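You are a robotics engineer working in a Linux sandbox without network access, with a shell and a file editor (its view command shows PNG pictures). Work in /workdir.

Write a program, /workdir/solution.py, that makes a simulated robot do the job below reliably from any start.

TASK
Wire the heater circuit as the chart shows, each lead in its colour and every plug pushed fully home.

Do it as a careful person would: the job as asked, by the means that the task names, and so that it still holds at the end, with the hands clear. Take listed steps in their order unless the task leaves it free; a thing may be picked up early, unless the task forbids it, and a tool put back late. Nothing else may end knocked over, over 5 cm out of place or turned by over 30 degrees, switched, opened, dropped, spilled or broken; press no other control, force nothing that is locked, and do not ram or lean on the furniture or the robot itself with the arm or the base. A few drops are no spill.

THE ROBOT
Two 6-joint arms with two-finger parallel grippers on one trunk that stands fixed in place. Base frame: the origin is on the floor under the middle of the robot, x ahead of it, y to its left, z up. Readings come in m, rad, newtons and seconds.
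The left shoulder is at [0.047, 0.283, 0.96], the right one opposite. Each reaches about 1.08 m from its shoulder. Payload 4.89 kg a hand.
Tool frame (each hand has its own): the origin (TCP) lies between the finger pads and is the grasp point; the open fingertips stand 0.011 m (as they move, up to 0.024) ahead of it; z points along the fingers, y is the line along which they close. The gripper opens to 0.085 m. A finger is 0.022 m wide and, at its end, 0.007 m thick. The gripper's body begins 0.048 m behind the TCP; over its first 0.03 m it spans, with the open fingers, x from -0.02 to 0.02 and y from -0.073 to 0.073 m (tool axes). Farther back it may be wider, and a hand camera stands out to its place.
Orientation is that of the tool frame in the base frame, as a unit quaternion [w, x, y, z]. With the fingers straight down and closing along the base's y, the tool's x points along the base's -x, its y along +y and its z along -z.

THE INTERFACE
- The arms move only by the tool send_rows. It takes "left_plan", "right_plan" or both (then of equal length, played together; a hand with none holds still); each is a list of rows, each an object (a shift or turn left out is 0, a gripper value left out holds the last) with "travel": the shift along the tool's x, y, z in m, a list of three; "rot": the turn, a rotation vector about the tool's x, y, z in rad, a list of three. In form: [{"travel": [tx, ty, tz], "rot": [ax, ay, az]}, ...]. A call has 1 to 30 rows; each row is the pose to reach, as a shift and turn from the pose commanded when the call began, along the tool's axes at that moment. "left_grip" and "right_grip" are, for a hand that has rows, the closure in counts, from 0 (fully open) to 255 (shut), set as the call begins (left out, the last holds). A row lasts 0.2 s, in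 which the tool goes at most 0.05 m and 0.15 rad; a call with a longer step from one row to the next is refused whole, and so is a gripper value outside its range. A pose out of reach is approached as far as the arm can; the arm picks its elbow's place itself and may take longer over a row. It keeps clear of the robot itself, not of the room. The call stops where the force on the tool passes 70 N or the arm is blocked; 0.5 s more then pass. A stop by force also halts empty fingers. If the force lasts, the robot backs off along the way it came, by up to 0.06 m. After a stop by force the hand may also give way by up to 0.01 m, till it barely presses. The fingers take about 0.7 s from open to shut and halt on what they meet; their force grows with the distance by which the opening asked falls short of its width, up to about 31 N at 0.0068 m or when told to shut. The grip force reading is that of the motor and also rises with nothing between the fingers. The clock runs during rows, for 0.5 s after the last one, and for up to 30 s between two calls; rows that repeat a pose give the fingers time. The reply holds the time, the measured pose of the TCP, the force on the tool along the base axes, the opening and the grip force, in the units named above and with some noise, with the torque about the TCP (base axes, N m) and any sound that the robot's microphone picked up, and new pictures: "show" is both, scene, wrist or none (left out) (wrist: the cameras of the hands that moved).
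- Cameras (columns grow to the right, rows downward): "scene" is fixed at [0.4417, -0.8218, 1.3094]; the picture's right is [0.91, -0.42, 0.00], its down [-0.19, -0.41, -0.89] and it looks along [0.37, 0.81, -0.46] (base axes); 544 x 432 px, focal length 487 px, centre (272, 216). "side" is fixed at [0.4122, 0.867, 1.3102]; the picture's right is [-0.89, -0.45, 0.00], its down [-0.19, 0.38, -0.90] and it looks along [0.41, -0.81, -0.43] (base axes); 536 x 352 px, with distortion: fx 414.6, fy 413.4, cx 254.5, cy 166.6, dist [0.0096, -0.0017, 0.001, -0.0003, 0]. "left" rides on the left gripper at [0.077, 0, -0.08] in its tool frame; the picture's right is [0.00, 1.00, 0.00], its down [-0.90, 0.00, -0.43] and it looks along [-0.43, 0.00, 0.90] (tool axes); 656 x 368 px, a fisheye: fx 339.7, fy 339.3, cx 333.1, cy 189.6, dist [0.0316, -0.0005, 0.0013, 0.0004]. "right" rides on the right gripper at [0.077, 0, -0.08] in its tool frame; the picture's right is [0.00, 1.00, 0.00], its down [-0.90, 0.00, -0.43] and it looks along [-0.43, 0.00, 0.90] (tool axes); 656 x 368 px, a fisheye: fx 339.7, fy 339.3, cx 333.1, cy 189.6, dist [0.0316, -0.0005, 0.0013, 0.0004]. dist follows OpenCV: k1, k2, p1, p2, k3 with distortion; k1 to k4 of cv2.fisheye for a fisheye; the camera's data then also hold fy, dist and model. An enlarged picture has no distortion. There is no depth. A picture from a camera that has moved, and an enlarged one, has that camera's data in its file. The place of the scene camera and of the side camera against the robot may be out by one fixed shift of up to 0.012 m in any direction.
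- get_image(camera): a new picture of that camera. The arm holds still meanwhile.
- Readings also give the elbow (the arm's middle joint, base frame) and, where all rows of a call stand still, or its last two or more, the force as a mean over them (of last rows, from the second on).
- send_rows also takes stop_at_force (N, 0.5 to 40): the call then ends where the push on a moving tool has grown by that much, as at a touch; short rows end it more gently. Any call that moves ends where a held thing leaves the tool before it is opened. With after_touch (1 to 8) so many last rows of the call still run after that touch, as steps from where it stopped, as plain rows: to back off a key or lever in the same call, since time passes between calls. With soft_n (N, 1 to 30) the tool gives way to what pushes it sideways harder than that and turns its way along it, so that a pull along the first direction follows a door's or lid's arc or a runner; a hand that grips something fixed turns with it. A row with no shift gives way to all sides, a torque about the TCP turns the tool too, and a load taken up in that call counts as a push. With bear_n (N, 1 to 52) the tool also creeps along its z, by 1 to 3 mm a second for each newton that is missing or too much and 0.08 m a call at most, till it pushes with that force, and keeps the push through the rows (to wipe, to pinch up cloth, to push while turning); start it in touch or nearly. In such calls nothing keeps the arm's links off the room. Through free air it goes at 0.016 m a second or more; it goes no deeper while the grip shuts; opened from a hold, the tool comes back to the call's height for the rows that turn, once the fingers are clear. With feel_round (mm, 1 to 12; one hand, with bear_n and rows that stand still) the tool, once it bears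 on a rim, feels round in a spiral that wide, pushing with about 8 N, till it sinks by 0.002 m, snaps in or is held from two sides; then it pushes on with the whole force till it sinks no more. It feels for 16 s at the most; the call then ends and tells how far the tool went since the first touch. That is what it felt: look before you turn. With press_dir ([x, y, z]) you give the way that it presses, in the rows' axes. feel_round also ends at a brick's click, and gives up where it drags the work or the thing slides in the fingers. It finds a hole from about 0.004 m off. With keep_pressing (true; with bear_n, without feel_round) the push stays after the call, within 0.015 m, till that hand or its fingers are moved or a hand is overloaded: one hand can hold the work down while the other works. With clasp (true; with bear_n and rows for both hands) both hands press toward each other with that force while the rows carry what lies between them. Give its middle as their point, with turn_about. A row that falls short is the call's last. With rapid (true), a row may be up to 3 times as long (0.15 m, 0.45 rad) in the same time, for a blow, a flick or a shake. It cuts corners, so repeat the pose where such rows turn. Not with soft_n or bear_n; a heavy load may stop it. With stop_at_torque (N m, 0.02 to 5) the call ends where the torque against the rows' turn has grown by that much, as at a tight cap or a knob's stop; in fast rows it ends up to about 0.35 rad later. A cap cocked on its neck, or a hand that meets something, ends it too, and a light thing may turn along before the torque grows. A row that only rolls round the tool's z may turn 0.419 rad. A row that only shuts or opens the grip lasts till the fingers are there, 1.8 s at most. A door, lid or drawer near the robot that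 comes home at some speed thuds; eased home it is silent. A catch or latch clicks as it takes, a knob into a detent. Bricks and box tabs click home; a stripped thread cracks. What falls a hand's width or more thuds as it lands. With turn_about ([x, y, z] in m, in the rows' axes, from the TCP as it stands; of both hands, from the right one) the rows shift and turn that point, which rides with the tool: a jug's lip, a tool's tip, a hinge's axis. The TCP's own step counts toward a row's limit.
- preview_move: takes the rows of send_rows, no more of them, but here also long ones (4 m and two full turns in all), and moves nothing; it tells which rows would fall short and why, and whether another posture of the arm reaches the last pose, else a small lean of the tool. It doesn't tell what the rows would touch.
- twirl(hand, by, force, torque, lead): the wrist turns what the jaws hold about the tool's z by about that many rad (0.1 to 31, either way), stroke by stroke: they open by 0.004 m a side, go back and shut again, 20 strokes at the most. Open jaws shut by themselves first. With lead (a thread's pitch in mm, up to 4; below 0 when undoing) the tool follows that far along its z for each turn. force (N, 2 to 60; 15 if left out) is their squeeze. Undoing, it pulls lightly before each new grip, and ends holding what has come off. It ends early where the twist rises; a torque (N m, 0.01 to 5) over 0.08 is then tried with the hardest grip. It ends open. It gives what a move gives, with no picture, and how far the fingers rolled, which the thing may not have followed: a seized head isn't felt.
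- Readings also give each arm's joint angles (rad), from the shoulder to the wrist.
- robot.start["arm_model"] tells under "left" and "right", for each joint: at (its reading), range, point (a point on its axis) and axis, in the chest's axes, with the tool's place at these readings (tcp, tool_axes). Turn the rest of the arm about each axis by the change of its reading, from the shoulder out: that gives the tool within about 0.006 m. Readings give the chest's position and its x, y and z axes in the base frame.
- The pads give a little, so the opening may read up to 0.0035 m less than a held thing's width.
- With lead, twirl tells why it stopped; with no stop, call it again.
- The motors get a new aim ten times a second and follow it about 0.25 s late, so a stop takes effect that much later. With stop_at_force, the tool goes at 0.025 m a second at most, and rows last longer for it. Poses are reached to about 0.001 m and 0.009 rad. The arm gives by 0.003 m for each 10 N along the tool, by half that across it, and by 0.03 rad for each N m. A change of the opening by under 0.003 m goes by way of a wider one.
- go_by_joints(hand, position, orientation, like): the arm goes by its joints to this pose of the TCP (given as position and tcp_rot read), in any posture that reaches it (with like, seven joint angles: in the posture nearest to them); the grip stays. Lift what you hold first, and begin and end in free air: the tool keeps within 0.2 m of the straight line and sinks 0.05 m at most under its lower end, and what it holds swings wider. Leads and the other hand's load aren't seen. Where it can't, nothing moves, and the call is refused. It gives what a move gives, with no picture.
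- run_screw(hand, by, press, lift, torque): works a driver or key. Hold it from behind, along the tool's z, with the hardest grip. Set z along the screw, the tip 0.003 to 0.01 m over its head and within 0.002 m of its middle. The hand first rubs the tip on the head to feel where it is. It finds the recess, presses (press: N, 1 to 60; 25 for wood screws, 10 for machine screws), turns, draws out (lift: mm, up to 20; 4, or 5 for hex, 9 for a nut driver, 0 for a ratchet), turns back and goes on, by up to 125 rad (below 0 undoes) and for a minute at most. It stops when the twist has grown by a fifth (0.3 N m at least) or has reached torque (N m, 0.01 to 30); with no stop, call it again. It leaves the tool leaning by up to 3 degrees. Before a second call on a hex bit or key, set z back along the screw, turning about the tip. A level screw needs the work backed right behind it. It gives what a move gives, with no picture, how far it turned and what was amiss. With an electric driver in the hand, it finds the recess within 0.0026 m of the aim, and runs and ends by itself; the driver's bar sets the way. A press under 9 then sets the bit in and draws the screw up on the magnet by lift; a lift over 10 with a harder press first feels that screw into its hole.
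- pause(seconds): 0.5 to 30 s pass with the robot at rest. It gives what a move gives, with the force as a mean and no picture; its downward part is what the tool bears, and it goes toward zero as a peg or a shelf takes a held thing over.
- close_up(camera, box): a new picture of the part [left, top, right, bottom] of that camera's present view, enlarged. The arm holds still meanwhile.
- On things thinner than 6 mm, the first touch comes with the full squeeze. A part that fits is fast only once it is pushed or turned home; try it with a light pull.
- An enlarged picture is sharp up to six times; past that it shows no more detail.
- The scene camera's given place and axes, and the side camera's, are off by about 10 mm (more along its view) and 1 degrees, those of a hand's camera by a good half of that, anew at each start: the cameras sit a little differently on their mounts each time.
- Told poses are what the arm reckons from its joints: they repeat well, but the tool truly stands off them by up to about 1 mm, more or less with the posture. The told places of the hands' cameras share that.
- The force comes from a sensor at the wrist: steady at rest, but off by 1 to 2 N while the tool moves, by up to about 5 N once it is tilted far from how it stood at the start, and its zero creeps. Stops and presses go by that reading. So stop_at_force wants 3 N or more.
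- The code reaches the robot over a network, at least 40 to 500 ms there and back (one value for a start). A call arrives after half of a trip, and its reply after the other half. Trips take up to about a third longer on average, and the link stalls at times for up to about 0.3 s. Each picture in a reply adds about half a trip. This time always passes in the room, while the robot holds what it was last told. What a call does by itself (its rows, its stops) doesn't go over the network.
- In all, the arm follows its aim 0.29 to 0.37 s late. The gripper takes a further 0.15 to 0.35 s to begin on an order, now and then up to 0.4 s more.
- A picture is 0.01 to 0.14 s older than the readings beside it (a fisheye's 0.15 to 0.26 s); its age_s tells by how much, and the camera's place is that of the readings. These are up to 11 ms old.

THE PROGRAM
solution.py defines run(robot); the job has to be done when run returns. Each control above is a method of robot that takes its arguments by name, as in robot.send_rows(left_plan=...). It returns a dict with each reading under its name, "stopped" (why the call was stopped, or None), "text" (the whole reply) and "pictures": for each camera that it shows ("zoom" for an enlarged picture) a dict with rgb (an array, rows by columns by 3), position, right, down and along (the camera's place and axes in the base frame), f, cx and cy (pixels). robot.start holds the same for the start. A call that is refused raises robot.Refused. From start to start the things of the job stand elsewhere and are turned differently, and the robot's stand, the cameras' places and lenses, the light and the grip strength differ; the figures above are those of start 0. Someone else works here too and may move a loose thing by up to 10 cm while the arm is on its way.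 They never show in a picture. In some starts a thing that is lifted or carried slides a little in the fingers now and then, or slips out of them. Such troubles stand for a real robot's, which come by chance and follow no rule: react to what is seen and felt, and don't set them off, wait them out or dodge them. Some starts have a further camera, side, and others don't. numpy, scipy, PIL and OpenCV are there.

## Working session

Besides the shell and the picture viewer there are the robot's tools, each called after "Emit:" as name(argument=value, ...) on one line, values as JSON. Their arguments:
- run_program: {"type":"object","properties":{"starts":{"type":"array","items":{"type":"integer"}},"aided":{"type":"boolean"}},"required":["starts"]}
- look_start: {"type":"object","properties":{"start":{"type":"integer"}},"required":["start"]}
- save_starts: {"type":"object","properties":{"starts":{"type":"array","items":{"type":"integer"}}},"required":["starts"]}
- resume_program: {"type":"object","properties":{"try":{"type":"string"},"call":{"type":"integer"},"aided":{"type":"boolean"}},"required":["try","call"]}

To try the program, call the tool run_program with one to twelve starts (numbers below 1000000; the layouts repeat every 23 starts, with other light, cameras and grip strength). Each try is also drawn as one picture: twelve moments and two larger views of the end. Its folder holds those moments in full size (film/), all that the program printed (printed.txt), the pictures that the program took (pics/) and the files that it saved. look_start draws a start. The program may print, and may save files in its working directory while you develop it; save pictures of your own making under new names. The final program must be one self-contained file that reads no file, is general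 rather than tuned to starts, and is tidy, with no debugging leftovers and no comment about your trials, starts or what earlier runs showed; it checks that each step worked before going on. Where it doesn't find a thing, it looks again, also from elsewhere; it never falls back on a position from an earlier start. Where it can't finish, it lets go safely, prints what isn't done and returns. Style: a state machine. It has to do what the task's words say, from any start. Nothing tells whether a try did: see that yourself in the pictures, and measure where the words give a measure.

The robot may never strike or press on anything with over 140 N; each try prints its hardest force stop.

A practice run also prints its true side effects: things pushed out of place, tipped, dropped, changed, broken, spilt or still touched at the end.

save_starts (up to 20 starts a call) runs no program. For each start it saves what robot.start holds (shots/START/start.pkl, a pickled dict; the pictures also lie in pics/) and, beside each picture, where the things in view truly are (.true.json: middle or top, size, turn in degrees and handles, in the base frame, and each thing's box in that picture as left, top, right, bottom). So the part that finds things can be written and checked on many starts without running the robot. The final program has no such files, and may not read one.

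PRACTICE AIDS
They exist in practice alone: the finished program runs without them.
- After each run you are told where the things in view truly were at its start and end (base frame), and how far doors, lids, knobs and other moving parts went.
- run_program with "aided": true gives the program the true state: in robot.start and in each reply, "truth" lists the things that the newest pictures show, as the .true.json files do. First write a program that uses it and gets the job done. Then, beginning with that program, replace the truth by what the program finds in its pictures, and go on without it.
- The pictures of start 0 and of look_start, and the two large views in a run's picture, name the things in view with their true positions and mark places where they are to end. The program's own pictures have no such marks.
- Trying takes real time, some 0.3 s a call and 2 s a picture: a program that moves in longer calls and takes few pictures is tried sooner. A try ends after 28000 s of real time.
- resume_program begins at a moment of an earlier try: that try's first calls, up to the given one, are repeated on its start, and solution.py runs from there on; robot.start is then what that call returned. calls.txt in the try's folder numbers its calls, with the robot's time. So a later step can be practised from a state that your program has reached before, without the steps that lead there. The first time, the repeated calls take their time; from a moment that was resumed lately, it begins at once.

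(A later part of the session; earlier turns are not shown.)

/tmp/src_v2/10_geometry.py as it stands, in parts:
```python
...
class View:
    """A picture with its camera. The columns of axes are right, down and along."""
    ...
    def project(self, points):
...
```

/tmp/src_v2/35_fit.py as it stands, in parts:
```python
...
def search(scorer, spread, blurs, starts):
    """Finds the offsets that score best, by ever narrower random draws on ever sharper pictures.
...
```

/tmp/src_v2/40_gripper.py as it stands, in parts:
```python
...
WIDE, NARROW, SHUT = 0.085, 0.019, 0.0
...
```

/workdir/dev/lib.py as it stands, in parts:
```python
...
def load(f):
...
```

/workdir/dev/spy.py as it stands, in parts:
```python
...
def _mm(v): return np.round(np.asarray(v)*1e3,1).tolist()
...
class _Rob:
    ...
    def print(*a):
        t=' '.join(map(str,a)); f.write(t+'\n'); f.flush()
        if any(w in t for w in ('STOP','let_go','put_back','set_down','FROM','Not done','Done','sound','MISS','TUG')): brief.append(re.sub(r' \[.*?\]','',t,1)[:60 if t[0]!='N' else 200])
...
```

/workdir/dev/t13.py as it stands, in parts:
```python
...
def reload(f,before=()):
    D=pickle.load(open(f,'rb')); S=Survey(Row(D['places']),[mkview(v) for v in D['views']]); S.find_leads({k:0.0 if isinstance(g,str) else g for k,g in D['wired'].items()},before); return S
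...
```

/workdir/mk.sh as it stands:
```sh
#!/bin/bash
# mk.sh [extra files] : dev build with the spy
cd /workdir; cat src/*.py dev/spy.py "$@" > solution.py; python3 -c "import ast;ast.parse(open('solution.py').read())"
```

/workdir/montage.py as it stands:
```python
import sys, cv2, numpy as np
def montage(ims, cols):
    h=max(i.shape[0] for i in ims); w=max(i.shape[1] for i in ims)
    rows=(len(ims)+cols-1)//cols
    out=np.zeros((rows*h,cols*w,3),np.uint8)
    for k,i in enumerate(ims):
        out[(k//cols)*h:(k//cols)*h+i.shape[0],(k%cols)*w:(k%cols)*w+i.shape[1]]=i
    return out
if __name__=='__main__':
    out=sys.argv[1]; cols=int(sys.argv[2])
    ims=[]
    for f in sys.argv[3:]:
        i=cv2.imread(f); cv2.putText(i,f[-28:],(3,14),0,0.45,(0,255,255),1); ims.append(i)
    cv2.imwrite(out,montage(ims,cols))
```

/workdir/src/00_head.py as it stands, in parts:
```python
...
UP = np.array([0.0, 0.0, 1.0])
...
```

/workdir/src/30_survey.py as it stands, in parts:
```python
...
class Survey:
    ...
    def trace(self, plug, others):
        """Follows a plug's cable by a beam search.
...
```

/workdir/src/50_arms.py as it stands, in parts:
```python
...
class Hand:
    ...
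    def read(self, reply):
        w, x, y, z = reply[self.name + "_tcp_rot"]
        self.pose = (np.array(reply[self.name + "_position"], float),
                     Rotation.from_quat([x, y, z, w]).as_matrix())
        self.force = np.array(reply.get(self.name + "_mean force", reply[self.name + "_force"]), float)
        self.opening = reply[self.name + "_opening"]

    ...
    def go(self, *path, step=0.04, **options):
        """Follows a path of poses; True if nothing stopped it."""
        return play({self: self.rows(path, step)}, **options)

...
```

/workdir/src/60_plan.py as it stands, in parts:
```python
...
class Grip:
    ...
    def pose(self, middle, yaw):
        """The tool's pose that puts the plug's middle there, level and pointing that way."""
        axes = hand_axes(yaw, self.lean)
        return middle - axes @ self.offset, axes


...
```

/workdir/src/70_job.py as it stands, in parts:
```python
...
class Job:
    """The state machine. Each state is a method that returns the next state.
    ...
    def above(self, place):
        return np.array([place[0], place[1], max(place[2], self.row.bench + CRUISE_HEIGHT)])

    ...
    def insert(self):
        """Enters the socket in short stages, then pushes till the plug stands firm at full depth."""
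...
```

```bash
cd /workdir && cat src/30_survey.py; cat dev/lib.py dev/t13.py
```

```text
# ---------------------------------------------------------------- survey of the leads

CELL, STRIDE = 0.002, 0.004
LEVELS = np.arange(-0.018, 0.060, 0.004)
PLUG_LEVEL = int(np.abs(LEVELS - BARREL_RADIUS).argmin())
CABLE_LENGTH = {"red": 0.26, "black": 0.385, "yellow": 0.26, "blue": 0.26}
BODY_STATIONS = np.arange(SLEEVE_END, PIN_TIP, 0.004)
BODY_RADII = np.interp(BODY_STATIONS, [SLEEVE_END, BARREL_BACK, BARREL_FRONT, BARREL_FRONT + 0.001],
                       [0.003, BARREL_RADIUS, BARREL_RADIUS, PIN_RADIUS])


@dataclass(eq=False)
class Plug:
    """A plug: its middle, the way its pin points, and its cable as far as it was traced.

    One that is in a socket has a gap to the panel; its mate is the lead's other end.
    """
    colour: str
    middle: np.ndarray
    yaw: float
    pitch: float = 0.0
    score: float = 1.0
    socket: int = None
    gap: float = 0.0
    mate: "Plug" = None
    cable: np.ndarray = None

    @property
    def axis(self):
        return heading(self.yaw, self.pitch)

    def at(self, along):
        return self.middle + along * self.axis

    @property
    def body(self):
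        return self.at(BODY_STATIONS[:, None])

    @property
    def lead(self):
        return (self, self.mate) if self.mate else (self,)

    @property
    def free(self):
        """Whether neither end of its lead is in a socket."""
        return all(plug.socket is None for plug in self.lead)

    @property
    def curl(self):
        """1 if its cable bends round to its left, -1 if to its right."""
        return np.sign(np.cross(self.axis, self.cable[-1] - self.middle)[2])

    def near(self, other, reach=0.015):
        return self.colour == other.colour and np.linalg.norm(self.middle - other.middle) < reach


def seated(row, socket, gap=0.0):
    """The plug that belongs in a socket, when it is in there."""
    return Plug(LEAD_COLOUR[socket], row.places[socket] - (BARREL_FRONT + gap) * row.inward, row.yaw,
                socket=socket, gap=gap)


def bench_colour(view, row):
    x, y = np.meshgrid(np.linspace(-0.24, -0.02, 40), np.linspace(-0.56, 0.56, 120))
    pixels = view.project(row.place(x, y, 0.0)).reshape(-1, 2)
    seen = sample(view.rgb, pixels[view.shows(pixels)]).astype(float)
    green = seen[(seen[:, 1] > seen[:, 0]) & (seen[:, 1] > 0.9 * seen[:, 2])]
    if len(green) < 10:
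        green = view.rgb.reshape(-1, 3)
    return np.percentile(green, 60, axis=0)


def colour_shares(view, bench):
    """How much of each lead colour every pixel holds, from 0 (bare bench) to 1."""
    image = cv2.GaussianBlur(view.rgb.astype(np.float32), (0, 0), 0.6)
    r, g, b = cv2.split(image / bench.astype(np.float32))
    high = np.maximum(np.maximum(r, g), b)
    width = int(view.focal[0] * 0.11) | 1
    around = cv2.morphologyEx(np.minimum(high, 1), cv2.MORPH_CLOSE, np.ones((width, width), np.uint8))
    shares = {"red": (r - g - 2 * np.maximum(g - b, 0) - 0.15) / 0.7,
              "black": (0.85 - high / np.maximum(around, 0.6) - np.abs(b - g) * 0.5) / 0.35,
              "yellow": (g - b - np.maximum(r - 1.4 * g, 0) - 0.1) / 0.55,
              "blue": (b - np.maximum(g, r) - 0.06) / 0.42}
    return np.clip(cv2.merge([shares[c] for c in COLOURS]), 0, 1)


class Survey:
    """What several pictures together tell of the space over the bench.

    A voxel holds a colour if every picture that sees it well shows that colour there.
    """

    def __init__(self, row, views):
        self.row = row
        self.xs, self.ys = np.arange(-0.42, 0.16, CELL), np.arange(-0.66, 0.66, CELL)
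        x, y = np.meshgrid(self.xs, self.ys, indexing="ij")
        ground = row.place(x, y, 0.0)
        sharp = [self.sharpness(view, ground) for view in views]
        enough = 0.22 * np.max(sharp, 0)
        self.solid = np.ones((len(LEVELS), *x.shape, len(COLOURS)), np.float32)
        most = np.zeros_like(self.solid)
        counts = np.zeros(self.solid.shape[:3], np.uint8)
        flat, green = np.zeros_like(self.solid[0]), np.zeros(x.shape)
        total = np.full(x.shape, 1e-9)
        for view, quality in zip(views, sharp):
            bench = bench_colour(view, row)
            shares = colour_shares(view, bench)
            wide = cv2.dilate(shares, np.ones((3, 3), np.uint8))
            hidden = np.maximum(wide, 0.8 * wide.max(2, keepdims=True))
            for k, height in enumerate(LEVELS):
                pixels = self.pixels(view, height)
                used = (cv2.remap(view.clear, pixels, None, cv2.INTER_NEAREST) > 0) & (quality > enough)
                both = cv2.remap(hidden, pixels, None, cv2.INTER_LINEAR)
                self.solid[k][used] = np.minimum(self.solid[k][used], both[used])
                both = cv2.remap(wide, pixels, None, cv2.INTER_LINEAR)
                most[k][used] = np.maximum(most[k][used], both[used])
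                counts[k] += used
                if k == PLUG_LEVEL:
                    weight = quality * used
                    flat += cv2.remap(shares, pixels, None, cv2.INTER_LINEAR) * weight[..., None]
                    tint = cv2.remap(view.rgb, pixels, None, cv2.INTER_LINEAR) / bench
                    green += weight * (np.ptp(tint, axis=2) < 0.13 * tint.max(2))
                    total += weight
        self.flat = (flat / total[..., None]).astype(np.float32)
        self.on_bench = self.bench_outline(green / total > 0.5)
        self.margin = (ndimage.distance_transform_edt(self.on_bench) * CELL).astype(np.float32)
        self.solid = np.minimum(self.solid, most)
        self.solid[np.ix_(LEVELS < 0)] *= (self.margin < 0.01)[..., None]
        self.solid[np.ix_(LEVELS > 0.008)] *= (counts[LEVELS > 0.008] > 1)[..., None]
        self.solid *= ~row.behind_panels(ground, 0.008)[..., None]
        self.flat *= (~row.behind_panels(ground, 0.005) & (self.margin > 0))[..., None]
        self.top = self.solid.max(0)
        self.top[(counts[PLUG_LEVEL] == 0) | (self.margin < 0.006)] += 0.3
        self.plugs = []

    def sharpness(self, view, ground):
        """How finely a picture shows each cell; zero where it doesn't, or a case is in the way."""
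        ways = ground - view.origin
        pixels = self.pixels(view, BARREL_RADIUS)
        seen = cv2.remap(view.clear, pixels, None, cv2.INTER_NEAREST) > 0
        cases = np.zeros_like(view.clear)
        for low, high in self.row.boxes:
            low = np.maximum(low, [-1, -1, -SOCKET_HEIGHT])
            corners = self.row.middle + box_points(low, high, 0.02) @ self.row.frame.T
            cv2.fillConvexPoly(cases, cv2.convexHull(view.project(corners).astype(np.int32)), 1)
        seen &= (cv2.remap(cases, pixels, None, cv2.INTER_NEAREST) == 0) | (self.xs < 0)[:, None]
        return seen * (-ways[..., 2] / np.linalg.norm(ways, axis=-1) ** 4)

    def pixels(self, view, height):
        """Where the cells, raised to a height, lie in a picture."""
        shrink = 5
        xs, ys = (v[:len(v) // shrink * shrink].reshape(-1, shrink).mean(1) for v in (self.xs, self.ys))
        coarse = view.project(self.row.place(*np.meshgrid(xs, ys, indexing="ij"), height))
        return cv2.resize(coarse.astype(np.float32), (len(self.ys), len(self.xs)))

    @staticmethod
    def bench_outline(green):
        labels, _ = ndimage.label(ndimage.binary_opening(green, np.ones((5, 5))))
        sizes = np.bincount(labels.ravel())
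        sizes[0] = 0
        cells = np.argwhere((sizes > 0.1 * sizes.max())[labels])[:, ::-1].astype(np.int32)
        outline = np.zeros(green.shape, np.uint8)
        if len(cells):
            cv2.fillConvexPoly(outline, cv2.convexHull(cells), 1)
        return outline > 0

    def cells(self, points):
        """The (column, row) of points in the survey's maps."""
        local = self.row.local(points)
        return np.stack([(local[..., 1] - self.ys[0]) / CELL, (local[..., 0] - self.xs[0]) / CELL], -1)

    def value(self, image, points):
        return sample(np.ascontiguousarray(image), self.cells(points))

    def filled(self, points):
        """How surely each lead colour fills the space at these points."""
        column, line = np.moveaxis(np.rint(self.cells(points)).astype(int), -1, 0)
        level = np.rint((points[..., 2] - self.row.bench - LEVELS[0]) / 0.004).astype(int)
        inside = (level >= 0) & (level < len(LEVELS))
        return self.solid[np.clip(level, 0, len(LEVELS) - 1), np.clip(line, 0, len(self.xs) - 1),
                          np.clip(column, 0, len(self.ys) - 1)] * inside[..., None]

    def holds(self, socket):
        """Whether a plug of the right colour stands out from a socket."""
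        points = self.row.places[socket] - np.arange(0.012, 0.03, 0.002)[:, None] * self.row.inward
        return self.filled(points)[:, COLOURS.index(LEAD_COLOUR[socket])].mean() > 0.5

    def find_plugs(self, colour, image, height, least):
        """Plug shapes in a map, the best first: a barrel with a cable at one end only."""
        lines, columns = np.nonzero(cv2.GaussianBlur(image, (0, 0), 1.5) > 0.55)
        if not len(lines):
            return []
        centres = self.row.place(self.xs[lines], self.ys[columns], height)
        yaws = np.arange(0, math.tau, math.tau / 48)
        scores = []
        for yaw in yaws:
            def strip(start, end, across):
                along = np.arange(start, end + 1e-4, 0.003)[:, None] * heading(yaw)
                offsets = along + across * heading(yaw + math.pi / 2)
                return self.value(image, centres[:, None] + offsets).mean(1)
            barrel = np.minimum(strip(-0.016, 0.008, 0.0035), strip(-0.016, 0.008, -0.0035))
            flanks = strip(-0.016, 0.008, 0.010) + strip(-0.016, 0.008, -0.010)
            neck = strip(-0.036, -0.027, 0.005) + strip(-0.036, -0.027, -0.005)
            scores.append(barrel - 0.2 * flanks - 0.1 * neck - 0.5 * strip(0.016, 0.026, 0)
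                          - 0.35 * (1 - strip(-0.031, -0.019, 0)))
        scores = np.array(scores)
        best, plugs = scores.max(0), []
        while best.max() > least:
            k = best.argmax()
            plug = Plug(colour, centres[k], wrap(yaws[scores[:, k].argmax()]), score=float(best[k]))
            plugs.append(plug)
            offsets = centres - plug.middle
            along = offsets @ plug.axis
            best[(np.abs(along) < 0.032) & (np.linalg.norm(np.cross(offsets, plug.axis), axis=1) < 0.009)] = -1
        return plugs

    def trace(self, plug, others):
        """Follows a plug's cable by a beam search.

        Returns the cost and course of the best way to each other plug, and under None
        those of the best way of the cable's length, wherever it ends.
        """
        image = np.ascontiguousarray(np.minimum(self.top[..., COLOURS.index(plug.colour)], 1))
        length = CABLE_LENGTH[plug.colour]
        bends = np.array([0, 0.05, -0.05, 0.12, -0.12, 0.24, -0.24, 0.4, -0.4])
        offsets = np.linspace(-0.002, 0.002, 3)[:, None] * heading(plug.yaw + math.pi / 2)
        places = plug.at(SLEEVE_END) + offsets
        yaws, costs = np.full(3, plug.yaw + math.pi), np.zeros(3)
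        history, found = [(places, np.zeros(3, int))], {}

        def course(k):
            points = []
            for spots, parents in reversed(history):
                points.append(spots[k])
                k = parents[k]
            return np.array(points[::-1])

        for step in range(1, int(1.15 * length / STRIDE)):
            parents = np.repeat(np.arange(len(yaws)), len(bends))
            bend = np.tile(bends, len(yaws))
            yaws = yaws[parents] + bend
            places = places[parents] + STRIDE * np.stack([np.cos(yaws), np.sin(yaws), 0 * yaws], 1)
            costs = costs[parents] + 1 - self.value(image, places) + 6 * bend ** 2
            order = np.argsort(costs)
            keys = np.c_[np.rint(places[order, :2] / 0.003), np.rint(yaws[order] / 0.2)] @ [1e7, 1e3, 1]
            keep = order[np.sort(np.unique(keys, return_index=True)[1])[:400]]
            places, yaws, costs = places[keep], yaws[keep], costs[keep]
            history.append((places, parents[keep]))
            if step == int(0.85 * length / STRIDE):
                found[None] = costs[0], course(0)
            if step * STRIDE < 0.7 * length:
                continue
            for other in others:
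                gaps = np.linalg.norm((places - other.at(SLEEVE_END))[:, :2], axis=1)
                ends = costs + gaps / 0.003 + 6 * wrap(yaws - other.yaw) ** 2 \
                    + ((step * STRIDE - length) / 0.02) ** 2
                if ends.min() < found.get(other, (np.inf,))[0]:
                    found[other] = ends.min(), course(ends.argmin())
        return found

    def raise_course(self, colour, course):
        """Gives each point of a cable's course the height at which its colour fills the space."""
        points = np.repeat(course[:, None], len(LEVELS), 1)
        points[..., 2] = self.row.bench + LEVELS
        costs = 1 - self.filled(points)[..., COLOURS.index(colour)] + 1.5 * np.abs(LEVELS - CABLE_RADIUS)
        climb = ((LEVELS[:, None] - LEVELS) / 0.004) ** 2 * 0.15
        totals, choices = costs[0] + np.abs(self.row.bench + LEVELS - course[0, 2]) / 0.004, []
        for cost in costs[1:]:
            choices.append((totals + climb).argmin(1))
            totals = (totals + climb).min(1) + cost
        levels = [totals.argmin()]
        for choice in reversed(choices):
            levels.append(choice[levels[-1]])
        return points[np.arange(len(course)), levels[::-1]]

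    def find_leads(self, wired, known):
        """Finds the loose plugs and pairs all plugs by their cables; a plug's mate may be out of sight.

        wired maps sockets to their plugs' gaps. known holds the pairs of plugs found joined before.
        """
        for index, colour in enumerate(COLOURS):
            leads = sum(c == colour for c, _, _ in CHART)
            plugs = [seated(self.row, k, gap) for k, gap in wired.items() if LEAD_COLOUR[k] == colour]
            missing = 2 * leads - len(plugs)
            image = np.ascontiguousarray(self.flat[..., index])
            plugs += self.find_plugs(colour, image, BARREL_RADIUS, 0.3)[:missing] if missing else []
            ways = {p: self.trace(p, [q for q in plugs if q is not p]) for p in plugs}

            def cost(pairs):
                total = sum(min(ways[p][None][0], 70) / 2 + 12 for p in plugs if p not in sum(pairs, ()))
                for a, b in pairs:
                    total += min(ways[a][b][0], ways[b][a][0], 70)
                    if any(p.near(a) and q.near(b) or p.near(b) and q.near(a) for p, q in known):
                        total -= 15 if None in (a.socket, b.socket) else 50
                return total

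            options = [pairs for count in range(max(len(plugs) - leads, 0), leads + 1)
                       for pairs in itertools.combinations(itertools.combinations(plugs, 2), count)
                       if len(set(sum(pairs, ()))) == 2 * count]
            for a, b in min(options, key=cost):
                a.mate, b.mate = b, a
            for plug in plugs:
                traced = plug.mate is not None and ways[plug][plug.mate][0] < ways[plug][None][0] + 25
                course = self.raise_course(colour, ways[plug][plug.mate if traced else None][1])
                plug.cable = course[:len(course) // 2 + 1] if traced else course
            self.plugs += plugs


import glob,pickle,json,re,os,sys,time
import numpy as np,cv2
sys.path.insert(0,'/workdir')
from montage import montage
np.set_printoptions(precision=4,suppress=True,linewidth=200)
for _f in sorted(glob.glob('/workdir/src/*.py')): exec(compile(open(_f).read(),_f,'exec'))
def mkview(d):
    v=View.__new__(View); v.__dict__.update(d); return v
def truth(start):
    T={}
    for f in glob.glob(f'/workdir/shots/{start%23}/pics/*.true.json'):
        for t in json.load(open(f))['things']:
            if 'plug' in t['name']: T[tuple(t['centre'])]=(t['name'].split()[0],np.array(t['centre']),math.radians(t['yaw']+90))
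    return list(T.values())
def load(f):
    c=f+'.cache'
    L=pickle.load(open(f,'rb'))
    for k in ('survey','cal','fingers'): L[k]=[(e[0],mkview(e[1]),*e[2:]) for e in L[k]]
    if os.path.exists(c): L['err'],L['places']=pickle.load(open(c,'rb'))
    else:
        D={h:[d for hh,v,_ in L['survey'] if hh==h for d in find_discs(v,heading(0))] for h in HANDS}
        pl=find_row(D['left']+D['right']); row=Row(pl); L['err']={}; L['places']={}
        for h in HANDS:
            E=[d for hh,v,_ in L['cal'] if hh==h for d in find_discs(v,row.inward)]
            L['err'][h],L['places'][h],_=calibrate(name_discs(D[h]+E,pl,0.025),pl)
        pickle.dump((L['err'],L['places']),open(c,'wb'))
    for k in ('survey','cal','fingers'):
        for e in L[k]: e[1].correct(L['err'][e[0]]); e[1].tool=e[2]
    L['start']=int(re.search(r'start(\d+)',f).group(1)); L['row']=Row((L['places']['left']+L['places']['right'])/2)
    return L
LOGS=sorted(glob.glob('/workdir/runs/00[89]*/log.pkl'))
BGR={'red':(0,0,255),'black':(255,255,255),'yellow':(0,220,255),'blue':(255,120,0)}
def draw(S,T=None,scale=1.5):
    im=np.zeros((*S.top.shape[:2],3))+S.on_bench[...,None]*np.array([30,50,30])
    for i,c in enumerate(COLOURS): im+=np.clip(S.solid.max(0)[...,i:i+1],0,1)*np.array(BGR[c])*0.7
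    im=cv2.resize(np.clip(im,0,255).astype(np.uint8),None,fx=scale,fy=scale)
    px=lambda p: tuple(((S.cells(p)+0.5)*scale).astype(int).tolist())
    for p in S.plugs:
        cv2.arrowedLine(im,px(p.at(-0.017)),px(p.at(0.028)),(255,0,255) if p.socket is None else (0,255,0),1,tipLength=0.3)
        if p.cable is not None:
            for q in p.cable[::2]: cv2.circle(im,px(q),1 if q[2]-S.row.bench>0.008 else 0,(0,255,0),-1)
    return im[::-1,::-1].copy()
def overlay(v,plug=None,sock=None,row=None,scale=1):
    im=cv2.resize(v.rgb[...,::-1],None,fx=scale,fy=scale,interpolation=cv2.INTER_CUBIC).copy()
    def dot(P,c):
        for q in v.project(P): cv2.circle(im,tuple(np.rint(((q+0.5)*scale-0.5)*16).astype(int).tolist()),16,c,-1,cv2.LINE_AA,4)
    if plug is not None:
        F=turn(plug.yaw*UP)@turn([0,-plug.pitch,0]); P,_=plug_lines((v.origin-plug.middle)@F,False,plug.socket is None); dot(plug.middle+P@F.T,(0,255,0))
    if sock is not None:
        a=np.arange(0,6.28,0.3)[:,None]
        for r in (RING_RADIUS,DISC_RADIUS): dot(sock+r*(np.cos(a)*UP+np.sin(a)*row.left),(255,255,0))
    return im
exec(open('dev/lib.py').read())
class FH:
    def __init__(s,st,n): s.name=n; s.arm=Arm(st,n)
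st=pickle.load(open('shots/0/start.pkl','rb')); H=[FH(st,n) for n in HANDS]
def say(m): return 'None' if m is None else '%s(%d,%d)%s %s yaw %d lean %d ->%s land %s'%(m.plug.colour,m.plug.middle[0]*1e3,m.plug.middle[1]*1e3,m.plug.socket,m.hand.name,math.degrees(m.yaw),math.degrees(m.lean),m.socket,None if m.landing is None else np.round(m.landing[:2]*1e3))
def reload(f,before=()):
    D=pickle.load(open(f,'rb')); S=Survey(Row(D['places']),[mkview(v) for v in D['views']]); S.find_leads({k:0.0 if isinstance(g,str) else g for k,g in D['wired'].items()},before); return S
def explain(Pl):
    B=Pl.burials()
    for p in Pl.plugs:
        hs=['%.0f'%Pl.hindrance(p,grasp_pose(p,l,Pl.row.bench)) for l in LEANS]
        for pair in Pl.targets(p):
            c,m=Pl.first_move(p,pair,14); print('  ',p.colour,np.round(p.middle[:2]*1e3),p.socket,'score %.2f'%p.score,pair,'hind',hs,'burial %.1f'%B.get(p,0),'extra %.1f'%c,say(m))
```

```bash
cd /workdir && nproc && cat > dev/t20.py <<'E'
# turning of half-wired leads against the wrist yaw that was used
import multiprocessing as mp
exec(open('dev/t13.py').read())
def turning(S,p):
    w=S.trace(p,[p.mate]); c,course=w[p.mate]
    d=np.diff(course,axis=0); a=np.unwrap(np.r_[p.yaw+math.pi,np.arctan2(d[:,1],d[:,0]),p.mate.yaw])
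    return a[-1]-a[0],c,w[None][0]
def job(a):
    d,call,line=a
    m=re.search(r'(red|black|yellow|blue) \((-?\d+),(-?\d+)\) (\w+) yaw (-?\d+) lean \d+ -> (\d) land None',line)
    S=reload(d+'/d%03d_survey.pkl'%call)
    ps=[p for p in S.plugs if p.colour==m[1] and p.socket is None]
    if not ps: return None
    p=min(ps,key=lambda p:np.linalg.norm(p.middle[:2]*1e3-[int(m[2]),int(m[3])]))
    if not p.mate or p.mate.socket is None: return None
    T,c,c0=turning(S,p); k=int(m[6]); Ts=math.pi*np.sign(S.row.places[k,1]-p.mate.middle[1])
    return d[5:],call,m[1],k,int(m[5]),round(math.degrees(S.row.yaw+Ts-T)),round(c),round(c0)
jobs=[]
for d in sorted(glob.glob('runs/019*')+glob.glob('runs/021*')):
    for l in open(d+'/log.txt'):
        if '] approach' in l and 'land None' in l and 'FROM' not in l and 'TUG' not in l: jobs.append((d,int(l[1:].split()[0]),l))
with mp.Pool(os.cpu_count()) as P: R=[r for r in P.map(job,jobs) if r]
pickle.dump(R,open('/tmp/t20.pkl','wb'))
print(len(R))
for r in R:
    if abs(r[4]-r[5])>30 or abs(r[4])>140 or r[6]>r[7]+25: print(r)
print(np.sort([r[5] for r in R]))
E
time python3 dev/t20.py; python3 -c "
import pickle,numpy as np
s=pickle.load(open('shots/0/start.pkl','rb'))
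for h in ('left','right'): print(np.round(s['arm_model'][h]['range'],2).tolist(), s['arm_model'][h]['at'])"
```

```text
2
140
('019_start38', 126, 'red', 2, 52, -308, 32, 28)
('019_start38', 229, 'yellow', 6, -90, 270, 60, 39)
('019_start40', 229, 'red', 2, 82, -278, 43, 36)
('019_start41', 287, 'blue', 9, -172, -172, 22, 16)
('019_start42', 76, 'red', 4, 180, -180, 36, 28)
('019_start43', 77, 'red', 4, 67, -292, 35, 30)
('019_start43', 236, 'yellow', 6, -150, 210, 27, 21)
('019_start43', 317, 'red', 2, -172, -172, 35, 31)
('019_start44', 284, 'red', 1, 165, 165, 25, 18)
('019_start45', 181, 'red', 1, 157, 157, 28, 22)
('019_start46', 178, 'red', 3, 142, 143, 30, 22)
('019_start46', 284, 'blue', 9, -172, -172, 24, 19)
('019_start49', 125, 'red', 2, 82, -278, 74, 35)
('019_start49', 287, 'yellow', 6, 172, 172, 27, 23)
('019_start51', 76, 'red', 4, -150, -150, 34, 27)
('019_start51', 182, 'red', 2, 82, -278, 31, 26)
('019_start51', 287, 'yellow', 6, 165, 165, 22, 19)
('021_start47', 77, 'red', 3, -150, 210, 53, 34)
('021_start47', 423, 'red', 3, -82, 278, 66, 23)
('021_start47', 775, 'yellow', 6, -60, 300, 48, 31)
('021_start52', 75, 'red', 4, 75, -285, 46, 31)
('021_start52', 300, 'red', 2, 59, -300, 26, 22)
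('021_start53', 75, 'red', 4, 75, -285, 77, 39)
('021_start53', 201, 'red', 2, 59, -300, 22, 20)
('021_start54', 151, 'red', 2, 75, -285, 24, 21)
('021_start54', 380, 'yellow', 6, -75, 285, 60, 28)
('021_start57', 75, 'red', 2, -52, -53, 55, 13)
('021_start57', 127, 'blue', 7, 172, 172, 70, 37)
('021_start57', 287, 'red', 4, 104, -255, 70, 38)
('021_start58', 356, 'red', 2, 67, -292, 27, 24)
[-308 -300 -300 -292 -292 -285 -285 -285 -278 -278 -278 -255 -180 -172 -172 -172 -150  -98  -83  -83  -75  -75  -67  -67  -67  -67  -60  -60  -60  -60  -60  -53  -53  -53  -53  -53  -53  -53  -45
  -45  -45  -45  -45  -38  -38  -38  -37  -30  -30  -23  -15   -8   -8   -8   -8    0    0    0    7    8   15   15   15   22   22   22   22   30   30   30   30   30   37   37   37   38   45   52
   52   52   52   52   52   52   52   52   53   53   53   60   60   60   60   60   60   60   60   60   60   60   60   67   67   67   67   67   67   67   68   68   68   75   75   75   75   75   75
   75   75   75   82   82   83   97  105  112  120  135  143  157  165  165  172  172  210  210  270  278  285  300]
[[-2.97, 2.97], [-1.66, 1.95], [0.0, 0.0], [0.03, 2.86], [-1.15, 4.76], [-2.97, 2.97], [-3.05, 3.05]] [0.09774, 0.12741, 0.0, 1.56626, 1.69384, 1.5708, 0.09756]
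[[-2.97, 2.97], [-1.66, 1.95], [0.0, 0.0], [0.03, 2.86], [-1.15, 4.76], [-2.97, 2.97], [-3.05, 3.05]] [0.11589, -0.0473, 0.0, 1.75301, 1.70623, 1.57027, 0.11641]
real	4m22.184s
user	7m17.120s
sys	0m9.035s
```

```bash
cd /workdir && cat > dev/ba.py <<'E'
# before/after survey pictures: RUN:CALL:y
import sys,glob,pickle,cv2,numpy as np
sys.path.insert(0,'.')
from montage import montage
ims=[]
for a in sys.argv[1:]:
    r,c,y=a.split(':'); d=glob.glob('runs/%s'%r)[0]
    fs=sorted(glob.glob(d+'/d*_survey.pkl')); k=[int(f.split('/')[-1][1:4]) for f in fs].index(int(c))
    for f in fs[k-1:k+2]:
        D=pickle.load(open(f,'rb')); im=min(D['views'],key=lambda v:abs(v['told_origin'][1]-int(y)/1e3))['rgb'][...,::-1][50:310,120:540].copy()
        cv2.putText(im,f[5:-11],(3,14),0,0.45,(0,255,255),1); ims.append(im)
cv2.imwrite('view/a.png',montage(ims,3))
E
python3 dev/ba.py 019_start40:229:110 019_start51:182:110 021_start52:300:110 021_start54:380:-110 021_start53:75:110
```

```text
(no output)
```

View /workdir/view/a.png

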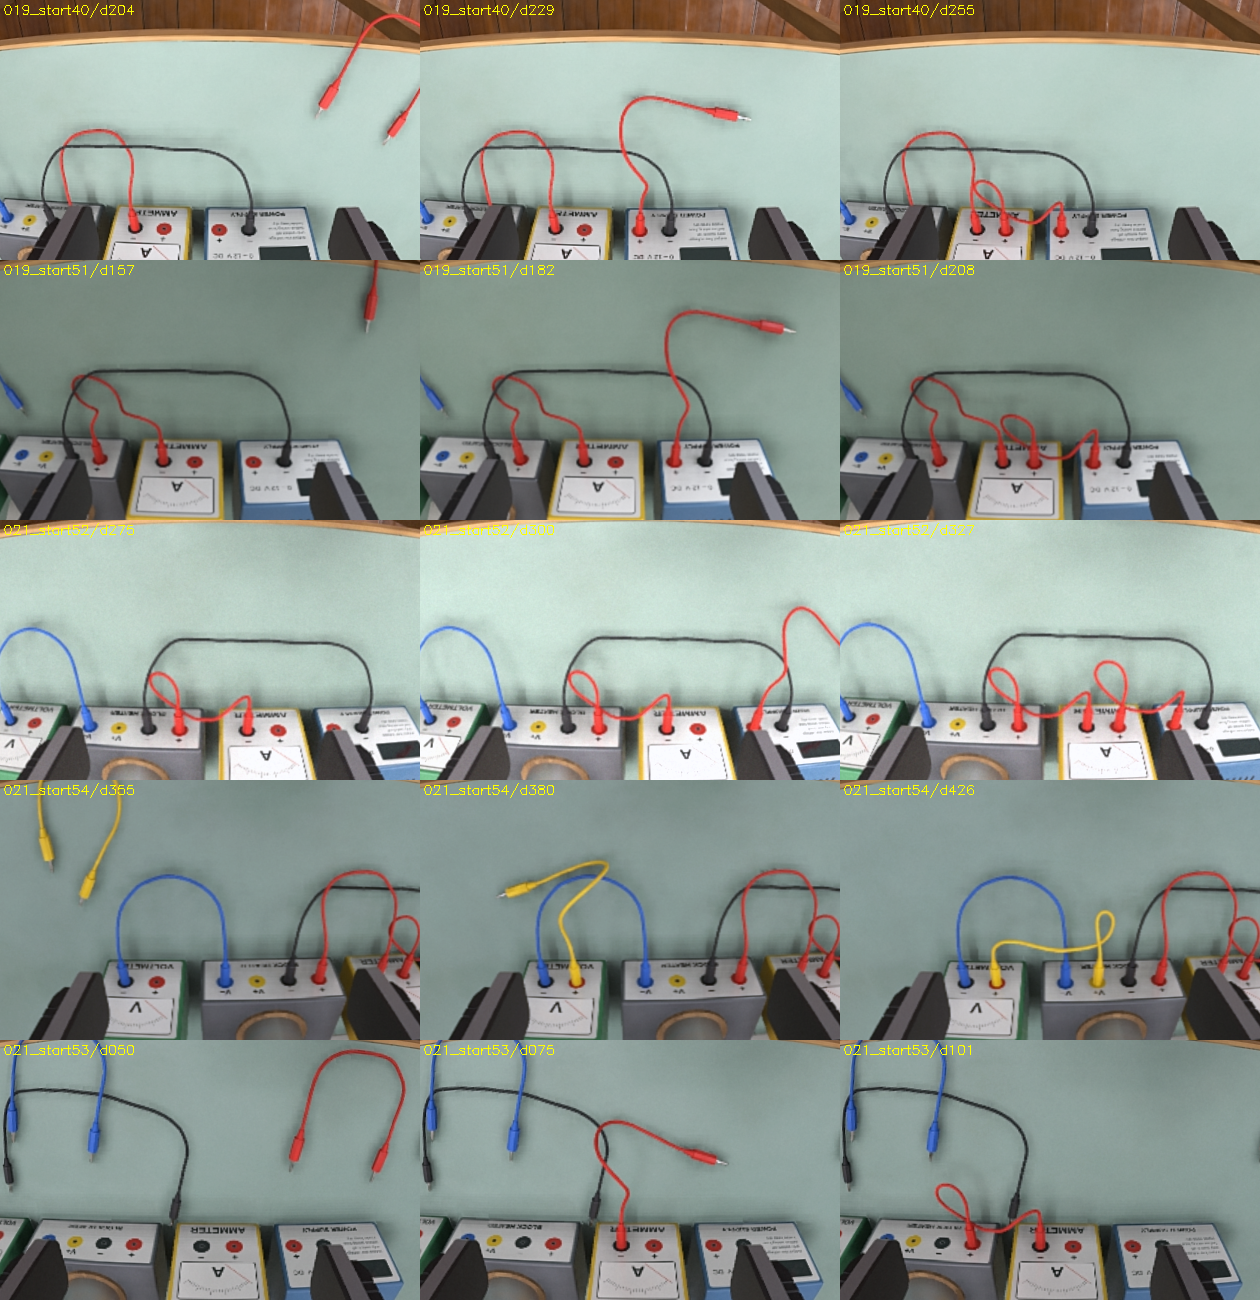

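```bash
cd /workdir && cat dev/land.py | head -40; python3 dev/land.py 021 | cut -c1-150; grep -h DROP runs/021*/log.txt | wc -l; for d in runs/021*; do grep -A40 DROP $d/log.txt | grep -e DROP -e wired | grep -A1 DROP | grep -v '^--' | cut -c1-230 | awk -v d=$(basename $d) '/DROP/{x=$0; z=$7; gsub(/\]/,"",z); if(z+0>180){print d,$0; getline; print $0}}'; done
```

```text
# planned landing against the place where the mate was found next
import re,sys,glob
for d in sorted(glob.glob('runs/%s*'%sys.argv[1])):
    out=[]; m=None
    for l in open(d+'/log.txt'):
        a=re.search(r'approach (?:guard )?(\w+) .*-> (\d) land \[(-?\d+), (-?\d+)\]',l)
        if a: m=a
        elif m and l.startswith('   wired'):
            b=re.search(r'\((-?\d+),(-?\d+),(-?\d+)\|[\d.]+>%s\)'%m.group(2),l)
            out.append('%s%s '%(m.group(1)[:3],m.group(2))+('?' if not b else '(%+d,%+d|%s)'%(int(b.group(1))-int(m.group(3)),int(b.group(2))-int(m.group(4)),b.group(3)))); m=None
    print(d[5:],' '.join(out))
021_start47 red4 (-59,-136|-150) red4 ? red4 ? red2 (+3,-9|59) bla5 (-9,+6|52) blu9 (+1,+0|67)
021_start48 blu9 (+3,-25|67) red4 ? bla5 (-19,+13|75) yel8 (+2,-3|67) red2 (+7,-6|59)
021_start50 yel8 (+15,+11|75) red2 (+11,-23|52) bla5 (-5,+7|104)
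021_start52 bla5 (+1,-1|29) blu9 (-1,-3|67) yel8 (+5,-15|67)
021_start53 bla5 (-1,-1|29) blu7 (+3,+2|-67) yel6 ? yel8 (+2,-5|75)
021_start54 blu9 ? blu9 (+6,+9|67) red3 ? red4 (+4,-4|75)
021_start55 red2 (+15,+7|59) yel6 (-4,-4|-75) yel6 (+2,+6|-67) red3 (+0,+2|-67) bla5 ?
021_start56 bla0 (+34,+28|-22) red1 (+4,-6|-82) red1 (+10,+26|-82) yel6 (+38,+56|-37)
021_start57 red1 (+20,-8|-52) blu9 (-43,-83|172) yel8 (+13,-7|59) bla0 (-18,+18|-15) red3 ? red4 (+14,-22|82)
021_start58 blu7 (+25,+39|-45) red4 ? bla5 (-1,-29|37) yel8 (+2,+4|82)
021_start59 red4 (-6,-35|75) red2 (+23,+12|59) yel8 (+4,+11|82)
021_start60 blu7 (+11,+6|-60) red4 (-7,-4|75) bla0 (-38,+34|-45) yel8 (+10,-16|75) red2 (+17,+1|59)
31
021_start47 #202 DROP let_go at [-194.5, 67.5, 264.6] yaw -89
   wired  loose red(819,381,-7|0.79>y489) red(654,122,-97|0.76>y70) red(844,489,-7|0.75>y381) red(726,70,-52|0.72>y122) bla(779,-173,-7|0.80>y73) bla(814,73,0|0.79>y-173) yel(832,-418,7|0.91>y-310) yel(810,-310,7|0.90>y-418) blu(7
021_start55 #343 DROP let_go at [-175.6, 192.0, 427.5] yaw -90
   wired 1:-0.0 2:-0.1 3:-0.0 4:0.0 6:-0.1 7:-0.0 8:-0.0 9:-0.1 loose 
```

```bash
cd /workdir && cp -r src /tmp/src_v3 && cat > dev/e12.py <<'E'

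def _shot(s,tag,hand):
    r=hand.robot; ims=[]
    for cam in ('scene','side'):
        v=View(r.start['pictures'][cam]) if cam in r.start['pictures'] else View(r.get_image(camera=cam)['pictures'][cam])
        r.start['pictures'].setdefault(cam,r.get_image(camera=cam)['pictures'][cam]) if cam not in r.start['pictures'] else 0
        c=v.project(np.array([hand.pose[0]-0.02*UP]))[0].astype(int)
        ims.append(cv2.resize(r.close_up(camera=cam,box=[int(c[0]-55),int(c[1]-55),int(c[0]+55),int(c[1]+55)])['pictures']['zoom']['rgb'],(368,368)))
    ims.append(r.get_image(camera=hand.name)['pictures'][hand.name]['rgb'][:,144:512])
    cv2.imwrite('x_%s.png'%tag,np.hstack(ims)[...,::-1]); print(tag,_mm(hand.pose[0]),hand.force,hand.opening)
def _exp(s):
    hand=s.hands[0]; hand.aim=hand.pose; place,axes=hand.pose
    _shot(s,'0',hand)
    ok=hand.go((s.above(place),axes),step=0.005,rest=0,stop_at_force=8); print(ok)
    _shot(s,'1',hand)
    hand.go((hand.pose[0]-0.03*UP,axes),opening=WIDE,rest=3)
    _shot(s,'2',hand)
    ok=hand.go((s.above(place),axes),step=0.005,rest=0,stop_at_force=8); print(ok)
    _shot(s,'3',hand)
Job.exp=_exp
E
python3 mkres.py 021_start47 93 exp dev/e12.py
```

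```text
/workdir/runs/021_start47/state066.pkl {}
```

Emit:
resume_program(try="021_start47", call=93)

```text
start 47: the program ran to its end; ended at 165 s after 21 calls; force stops 0; side effects: ci red lead is still touched; picture: runs/022_start47/film.png
truly, at the start (base frame, m): red lead middle [0.746, 0.455, 0.743]; red plug middle [0.843, 0.488, 0.746], turned -103.0 degrees; red plug middle [0.818, 0.381, 0.746], turned -103.0 degrees; red lead middle [0.765, 0.196, 0.743]; red plug middle [0.862, 0.233, 0.746], turned -102.0 degrees; red plug middle [0.84, 0.125, 0.746], turned -102.0 degrees; black lead middle [0.698, -0.039, 0.743]; black plug middle [0.814, 0.074, 0.746], turned -91.0 degrees; black plug middle [0.778, -0.173, 0.746], turned -99.0 degrees; yellow lead middle [0.735, -0.379, 0.743]; yellow plug middle [0.811, -0.309, 0.746], turned -80.0 degrees; yellow plug middle [0.831, -0.418, 0.746], turned -80.0 degrees; blue lead middle [0.695, -0.086, 0.744]; blue plug middle [0.763, -0.015, 0.746], turned -76.0 degrees; blue plug middle [0.795, -0.103, 0.746], turned -69.0 degrees
truly, at the end (base frame, m): red lead middle [0.746, 0.455, 0.743]; red plug middle [0.843, 0.488, 0.746], turned -103.0 degrees; red plug middle [0.818, 0.381, 0.746], turned -103.0 degrees; red lead middle [0.86, 0.094, 0.832]; red plug middle [0.88, 0.105, 0.786], turned 84.0 degrees; red plug middle [0.88, 0.02, 0.786], turned -92.0 degrees; black lead middle [0.697, -0.039, 0.743]; black plug middle [0.812, 0.074, 0.746], turned -93.0 degrees; black plug middle [0.778, -0.173, 0.746], turned -99.0 degrees; yellow lead middle [0.735, -0.379, 0.743]; yellow plug middle [0.811, -0.309, 0.746], turned -80.0 degrees; yellow plug middle [0.831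, -0.418, 0.746], turned -80.0 degrees; blue lead middle [0.695, -0.085, 0.744]; blue plug middle [0.763, -0.015, 0.746], turned -76.0 degrees; blue plug middle [0.795, -0.103, 0.746], turned -69.0 degrees; wiring chart middle [1.192, 0.075, 0.897], turned -91.0 degrees
2    #103 STOP stopped in row 16 (left hand): the force on the;    #111 STOP stopped in row 4 (left hand): the force on the  88
```

```bash
cd /workdir && cat runs/022_start47/log.txt | cut -c1-200; python3 montage.py view/a.png 1 runs/022_start47/x_*.png
```

```text
0 [866.1, 105.0, 803.7] [-1.12  1.21  0.19] 0.0188
   #103 STOP stopped in row 16 (left hand): the force on the tool changed by as much as was asked; the commanded pose now lies on the row's line, as far along as t
False
1 [865.7, 103.9, 866.9] [-1.6 -1.4 -3.6] 0.018
2 [865.5, 103.2, 834.2] [-1.68 -2.31 -3.62] 0.0836
   #111 STOP stopped in row 4 (left hand): the force on the tool changed by as much as was asked; the commanded pose now lies on the row's line, as far along as th
False
3 [863.0, 100.4, 838.7] [-2.4 -2.4 -4.5] 0.084
```

View /workdir/view/a.png

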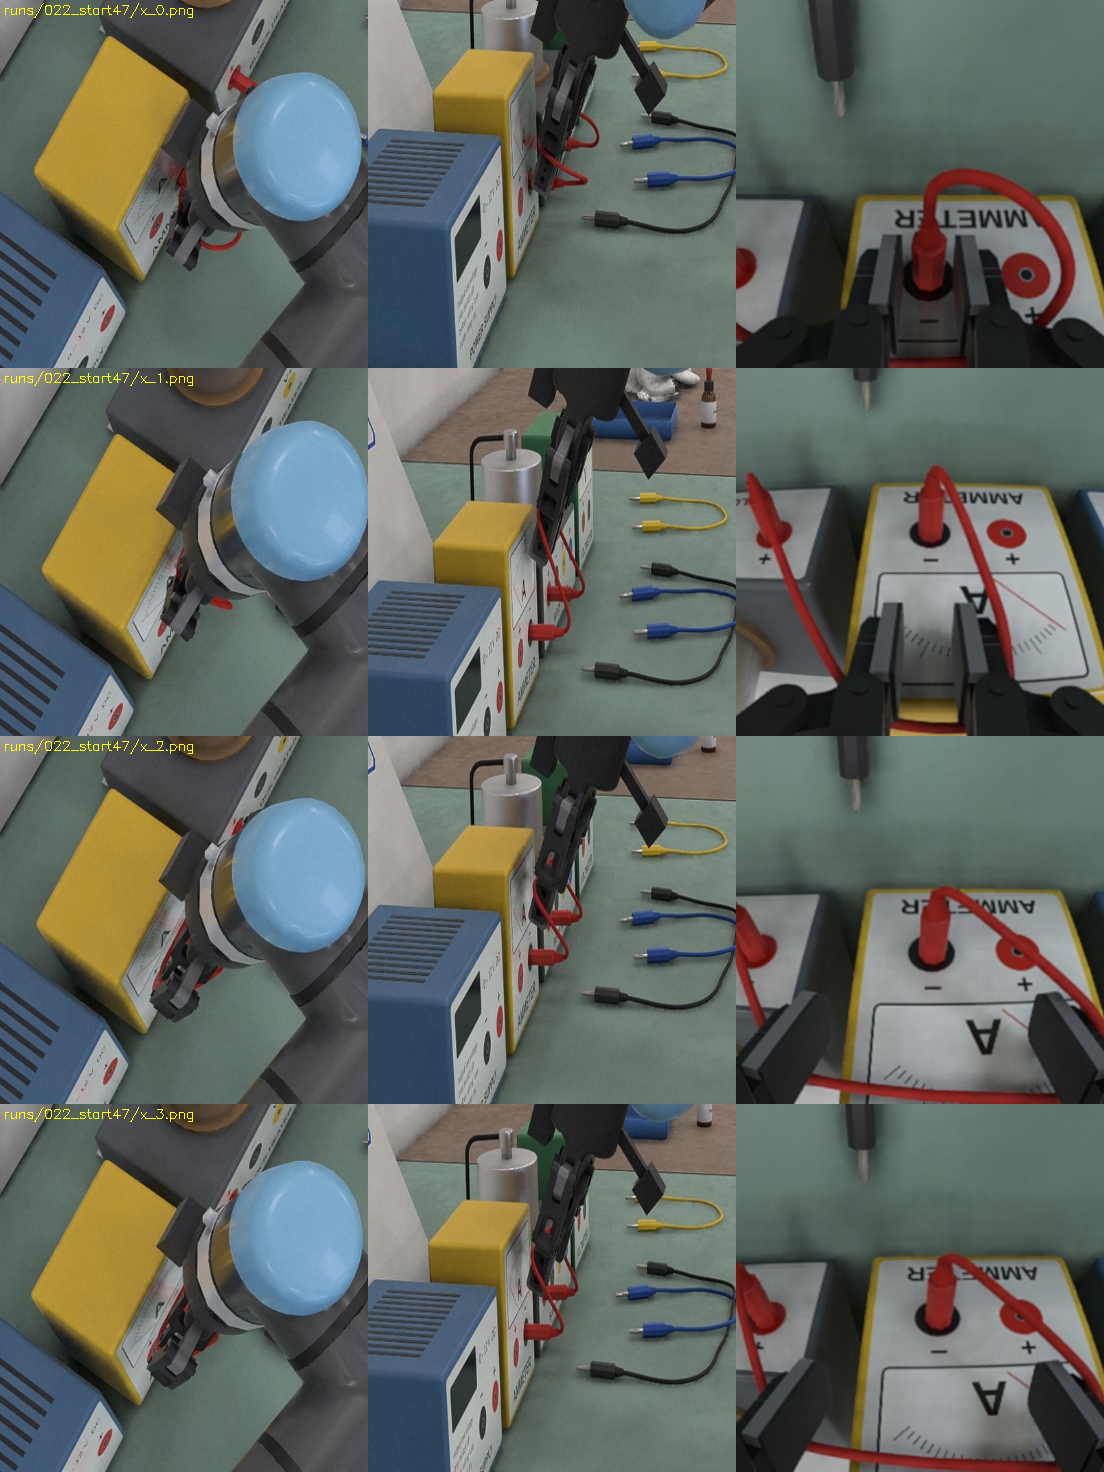

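```bash
cd /workdir && python3 - <<'E'
s=open('dev/e12.py').read()
s=s[:s.index('def _exp')]+'''def _exp(s):
    hand=s.hands[0]; hand.aim=hand.pose; place,axes=hand.pose
    free=hand.force
    ok=hand.go((place-0.1*axes[:,2],axes),step=0.005,rest=0,stop_at_force=8); print(ok,hand.force-free)
    _shot(s,'1',hand)
    ok=hand.go((s.above(hand.pose[0]),axes),step=0.005,rest=0,stop_at_force=8); print(ok,hand.force-free)
    _shot(s,'2',hand)
Job.exp=_exp
'''
open('dev/e12.py','w').write(s)
E
python3 mkres.py 021_start47 93 exp dev/e12.py
```

```text
/workdir/runs/021_start47/state066.pkl {}
```

Emit:
resume_program(try="021_start47", call=93)

```text
start 47: the program ran to its end; ended at 162 s after 14 calls; force stops 0; side effects: ci red lead is still touched; picture: runs/023_start47/film.png
truly, at the start (base frame, m): red lead middle [0.746, 0.455, 0.743]; red plug middle [0.843, 0.488, 0.746], turned -103.0 degrees; red plug middle [0.818, 0.381, 0.746], turned -103.0 degrees; red lead middle [0.765, 0.196, 0.743]; red plug middle [0.862, 0.233, 0.746], turned -102.0 degrees; red plug middle [0.84, 0.125, 0.746], turned -102.0 degrees; black lead middle [0.698, -0.039, 0.743]; black plug middle [0.814, 0.074, 0.746], turned -91.0 degrees; black plug middle [0.778, -0.173, 0.746], turned -99.0 degrees; yellow lead middle [0.735, -0.379, 0.743]; yellow plug middle [0.811, -0.309, 0.746], turned -80.0 degrees; yellow plug middle [0.831, -0.418, 0.746], turned -80.0 degrees; blue lead middle [0.695, -0.086, 0.744]; blue plug middle [0.763, -0.015, 0.746], turned -76.0 degrees; blue plug middle [0.795, -0.103, 0.746], turned -69.0 degrees
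truly, at the end (base frame, m): red lead middle [0.746, 0.455, 0.743]; red plug middle [0.843, 0.488, 0.746], turned -103.0 degrees; red plug middle [0.818, 0.381, 0.746], turned -103.0 degrees; red lead middle [0.844, 0.083, 0.841]; red plug middle [0.88, 0.105, 0.787], turned 81.0 degrees; red plug middle [0.88, 0.02, 0.785], turned -91.0 degrees; black lead middle [0.697, -0.039, 0.743]; black plug middle [0.812, 0.074, 0.746], turned -93.0 degrees; black plug middle [0.778, -0.173, 0.746], turned -99.0 degrees; yellow lead middle [0.735, -0.379, 0.743]; yellow plug middle [0.811, -0.309, 0.746], turned -80.0 degrees; yellow plug middle [0.831, -0.418, 0.746], turned -80.0 degrees; blue lead middle [0.695, -0.085, 0.744]; blue plug middle [0.763, -0.015, 0.746], turned -76.0 degrees; blue plug middle [0.795, -0.103, 0.746], turned -69.0 degrees; wiring chart middle [1.192, 0.075, 0.897], turned -91.0 degrees
1    #104 STOP stopped in row 6 (left hand): the force on the  45
```

```bash
cd /workdir && cat runs/023_start47/log.txt | cut -c1-200; python3 montage.py view/a.png 1 runs/023_start47/x_*.png
```

```text
True [ 0.92 -1.51 -3.39]
1 [825.9, 103.7, 894.2] [-0.2 -0.3 -3.2] 0.0184
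   #104 STOP stopped in row 6 (left hand): the force on the tool changed by as much as was asked; the commanded pose now lies on the row's line, as far along as th
False [ 1.22 -1.51 -6.09]
2 [826.5, 103.6, 907.5] [ 0.1 -0.3 -5.9] 0.0184
```

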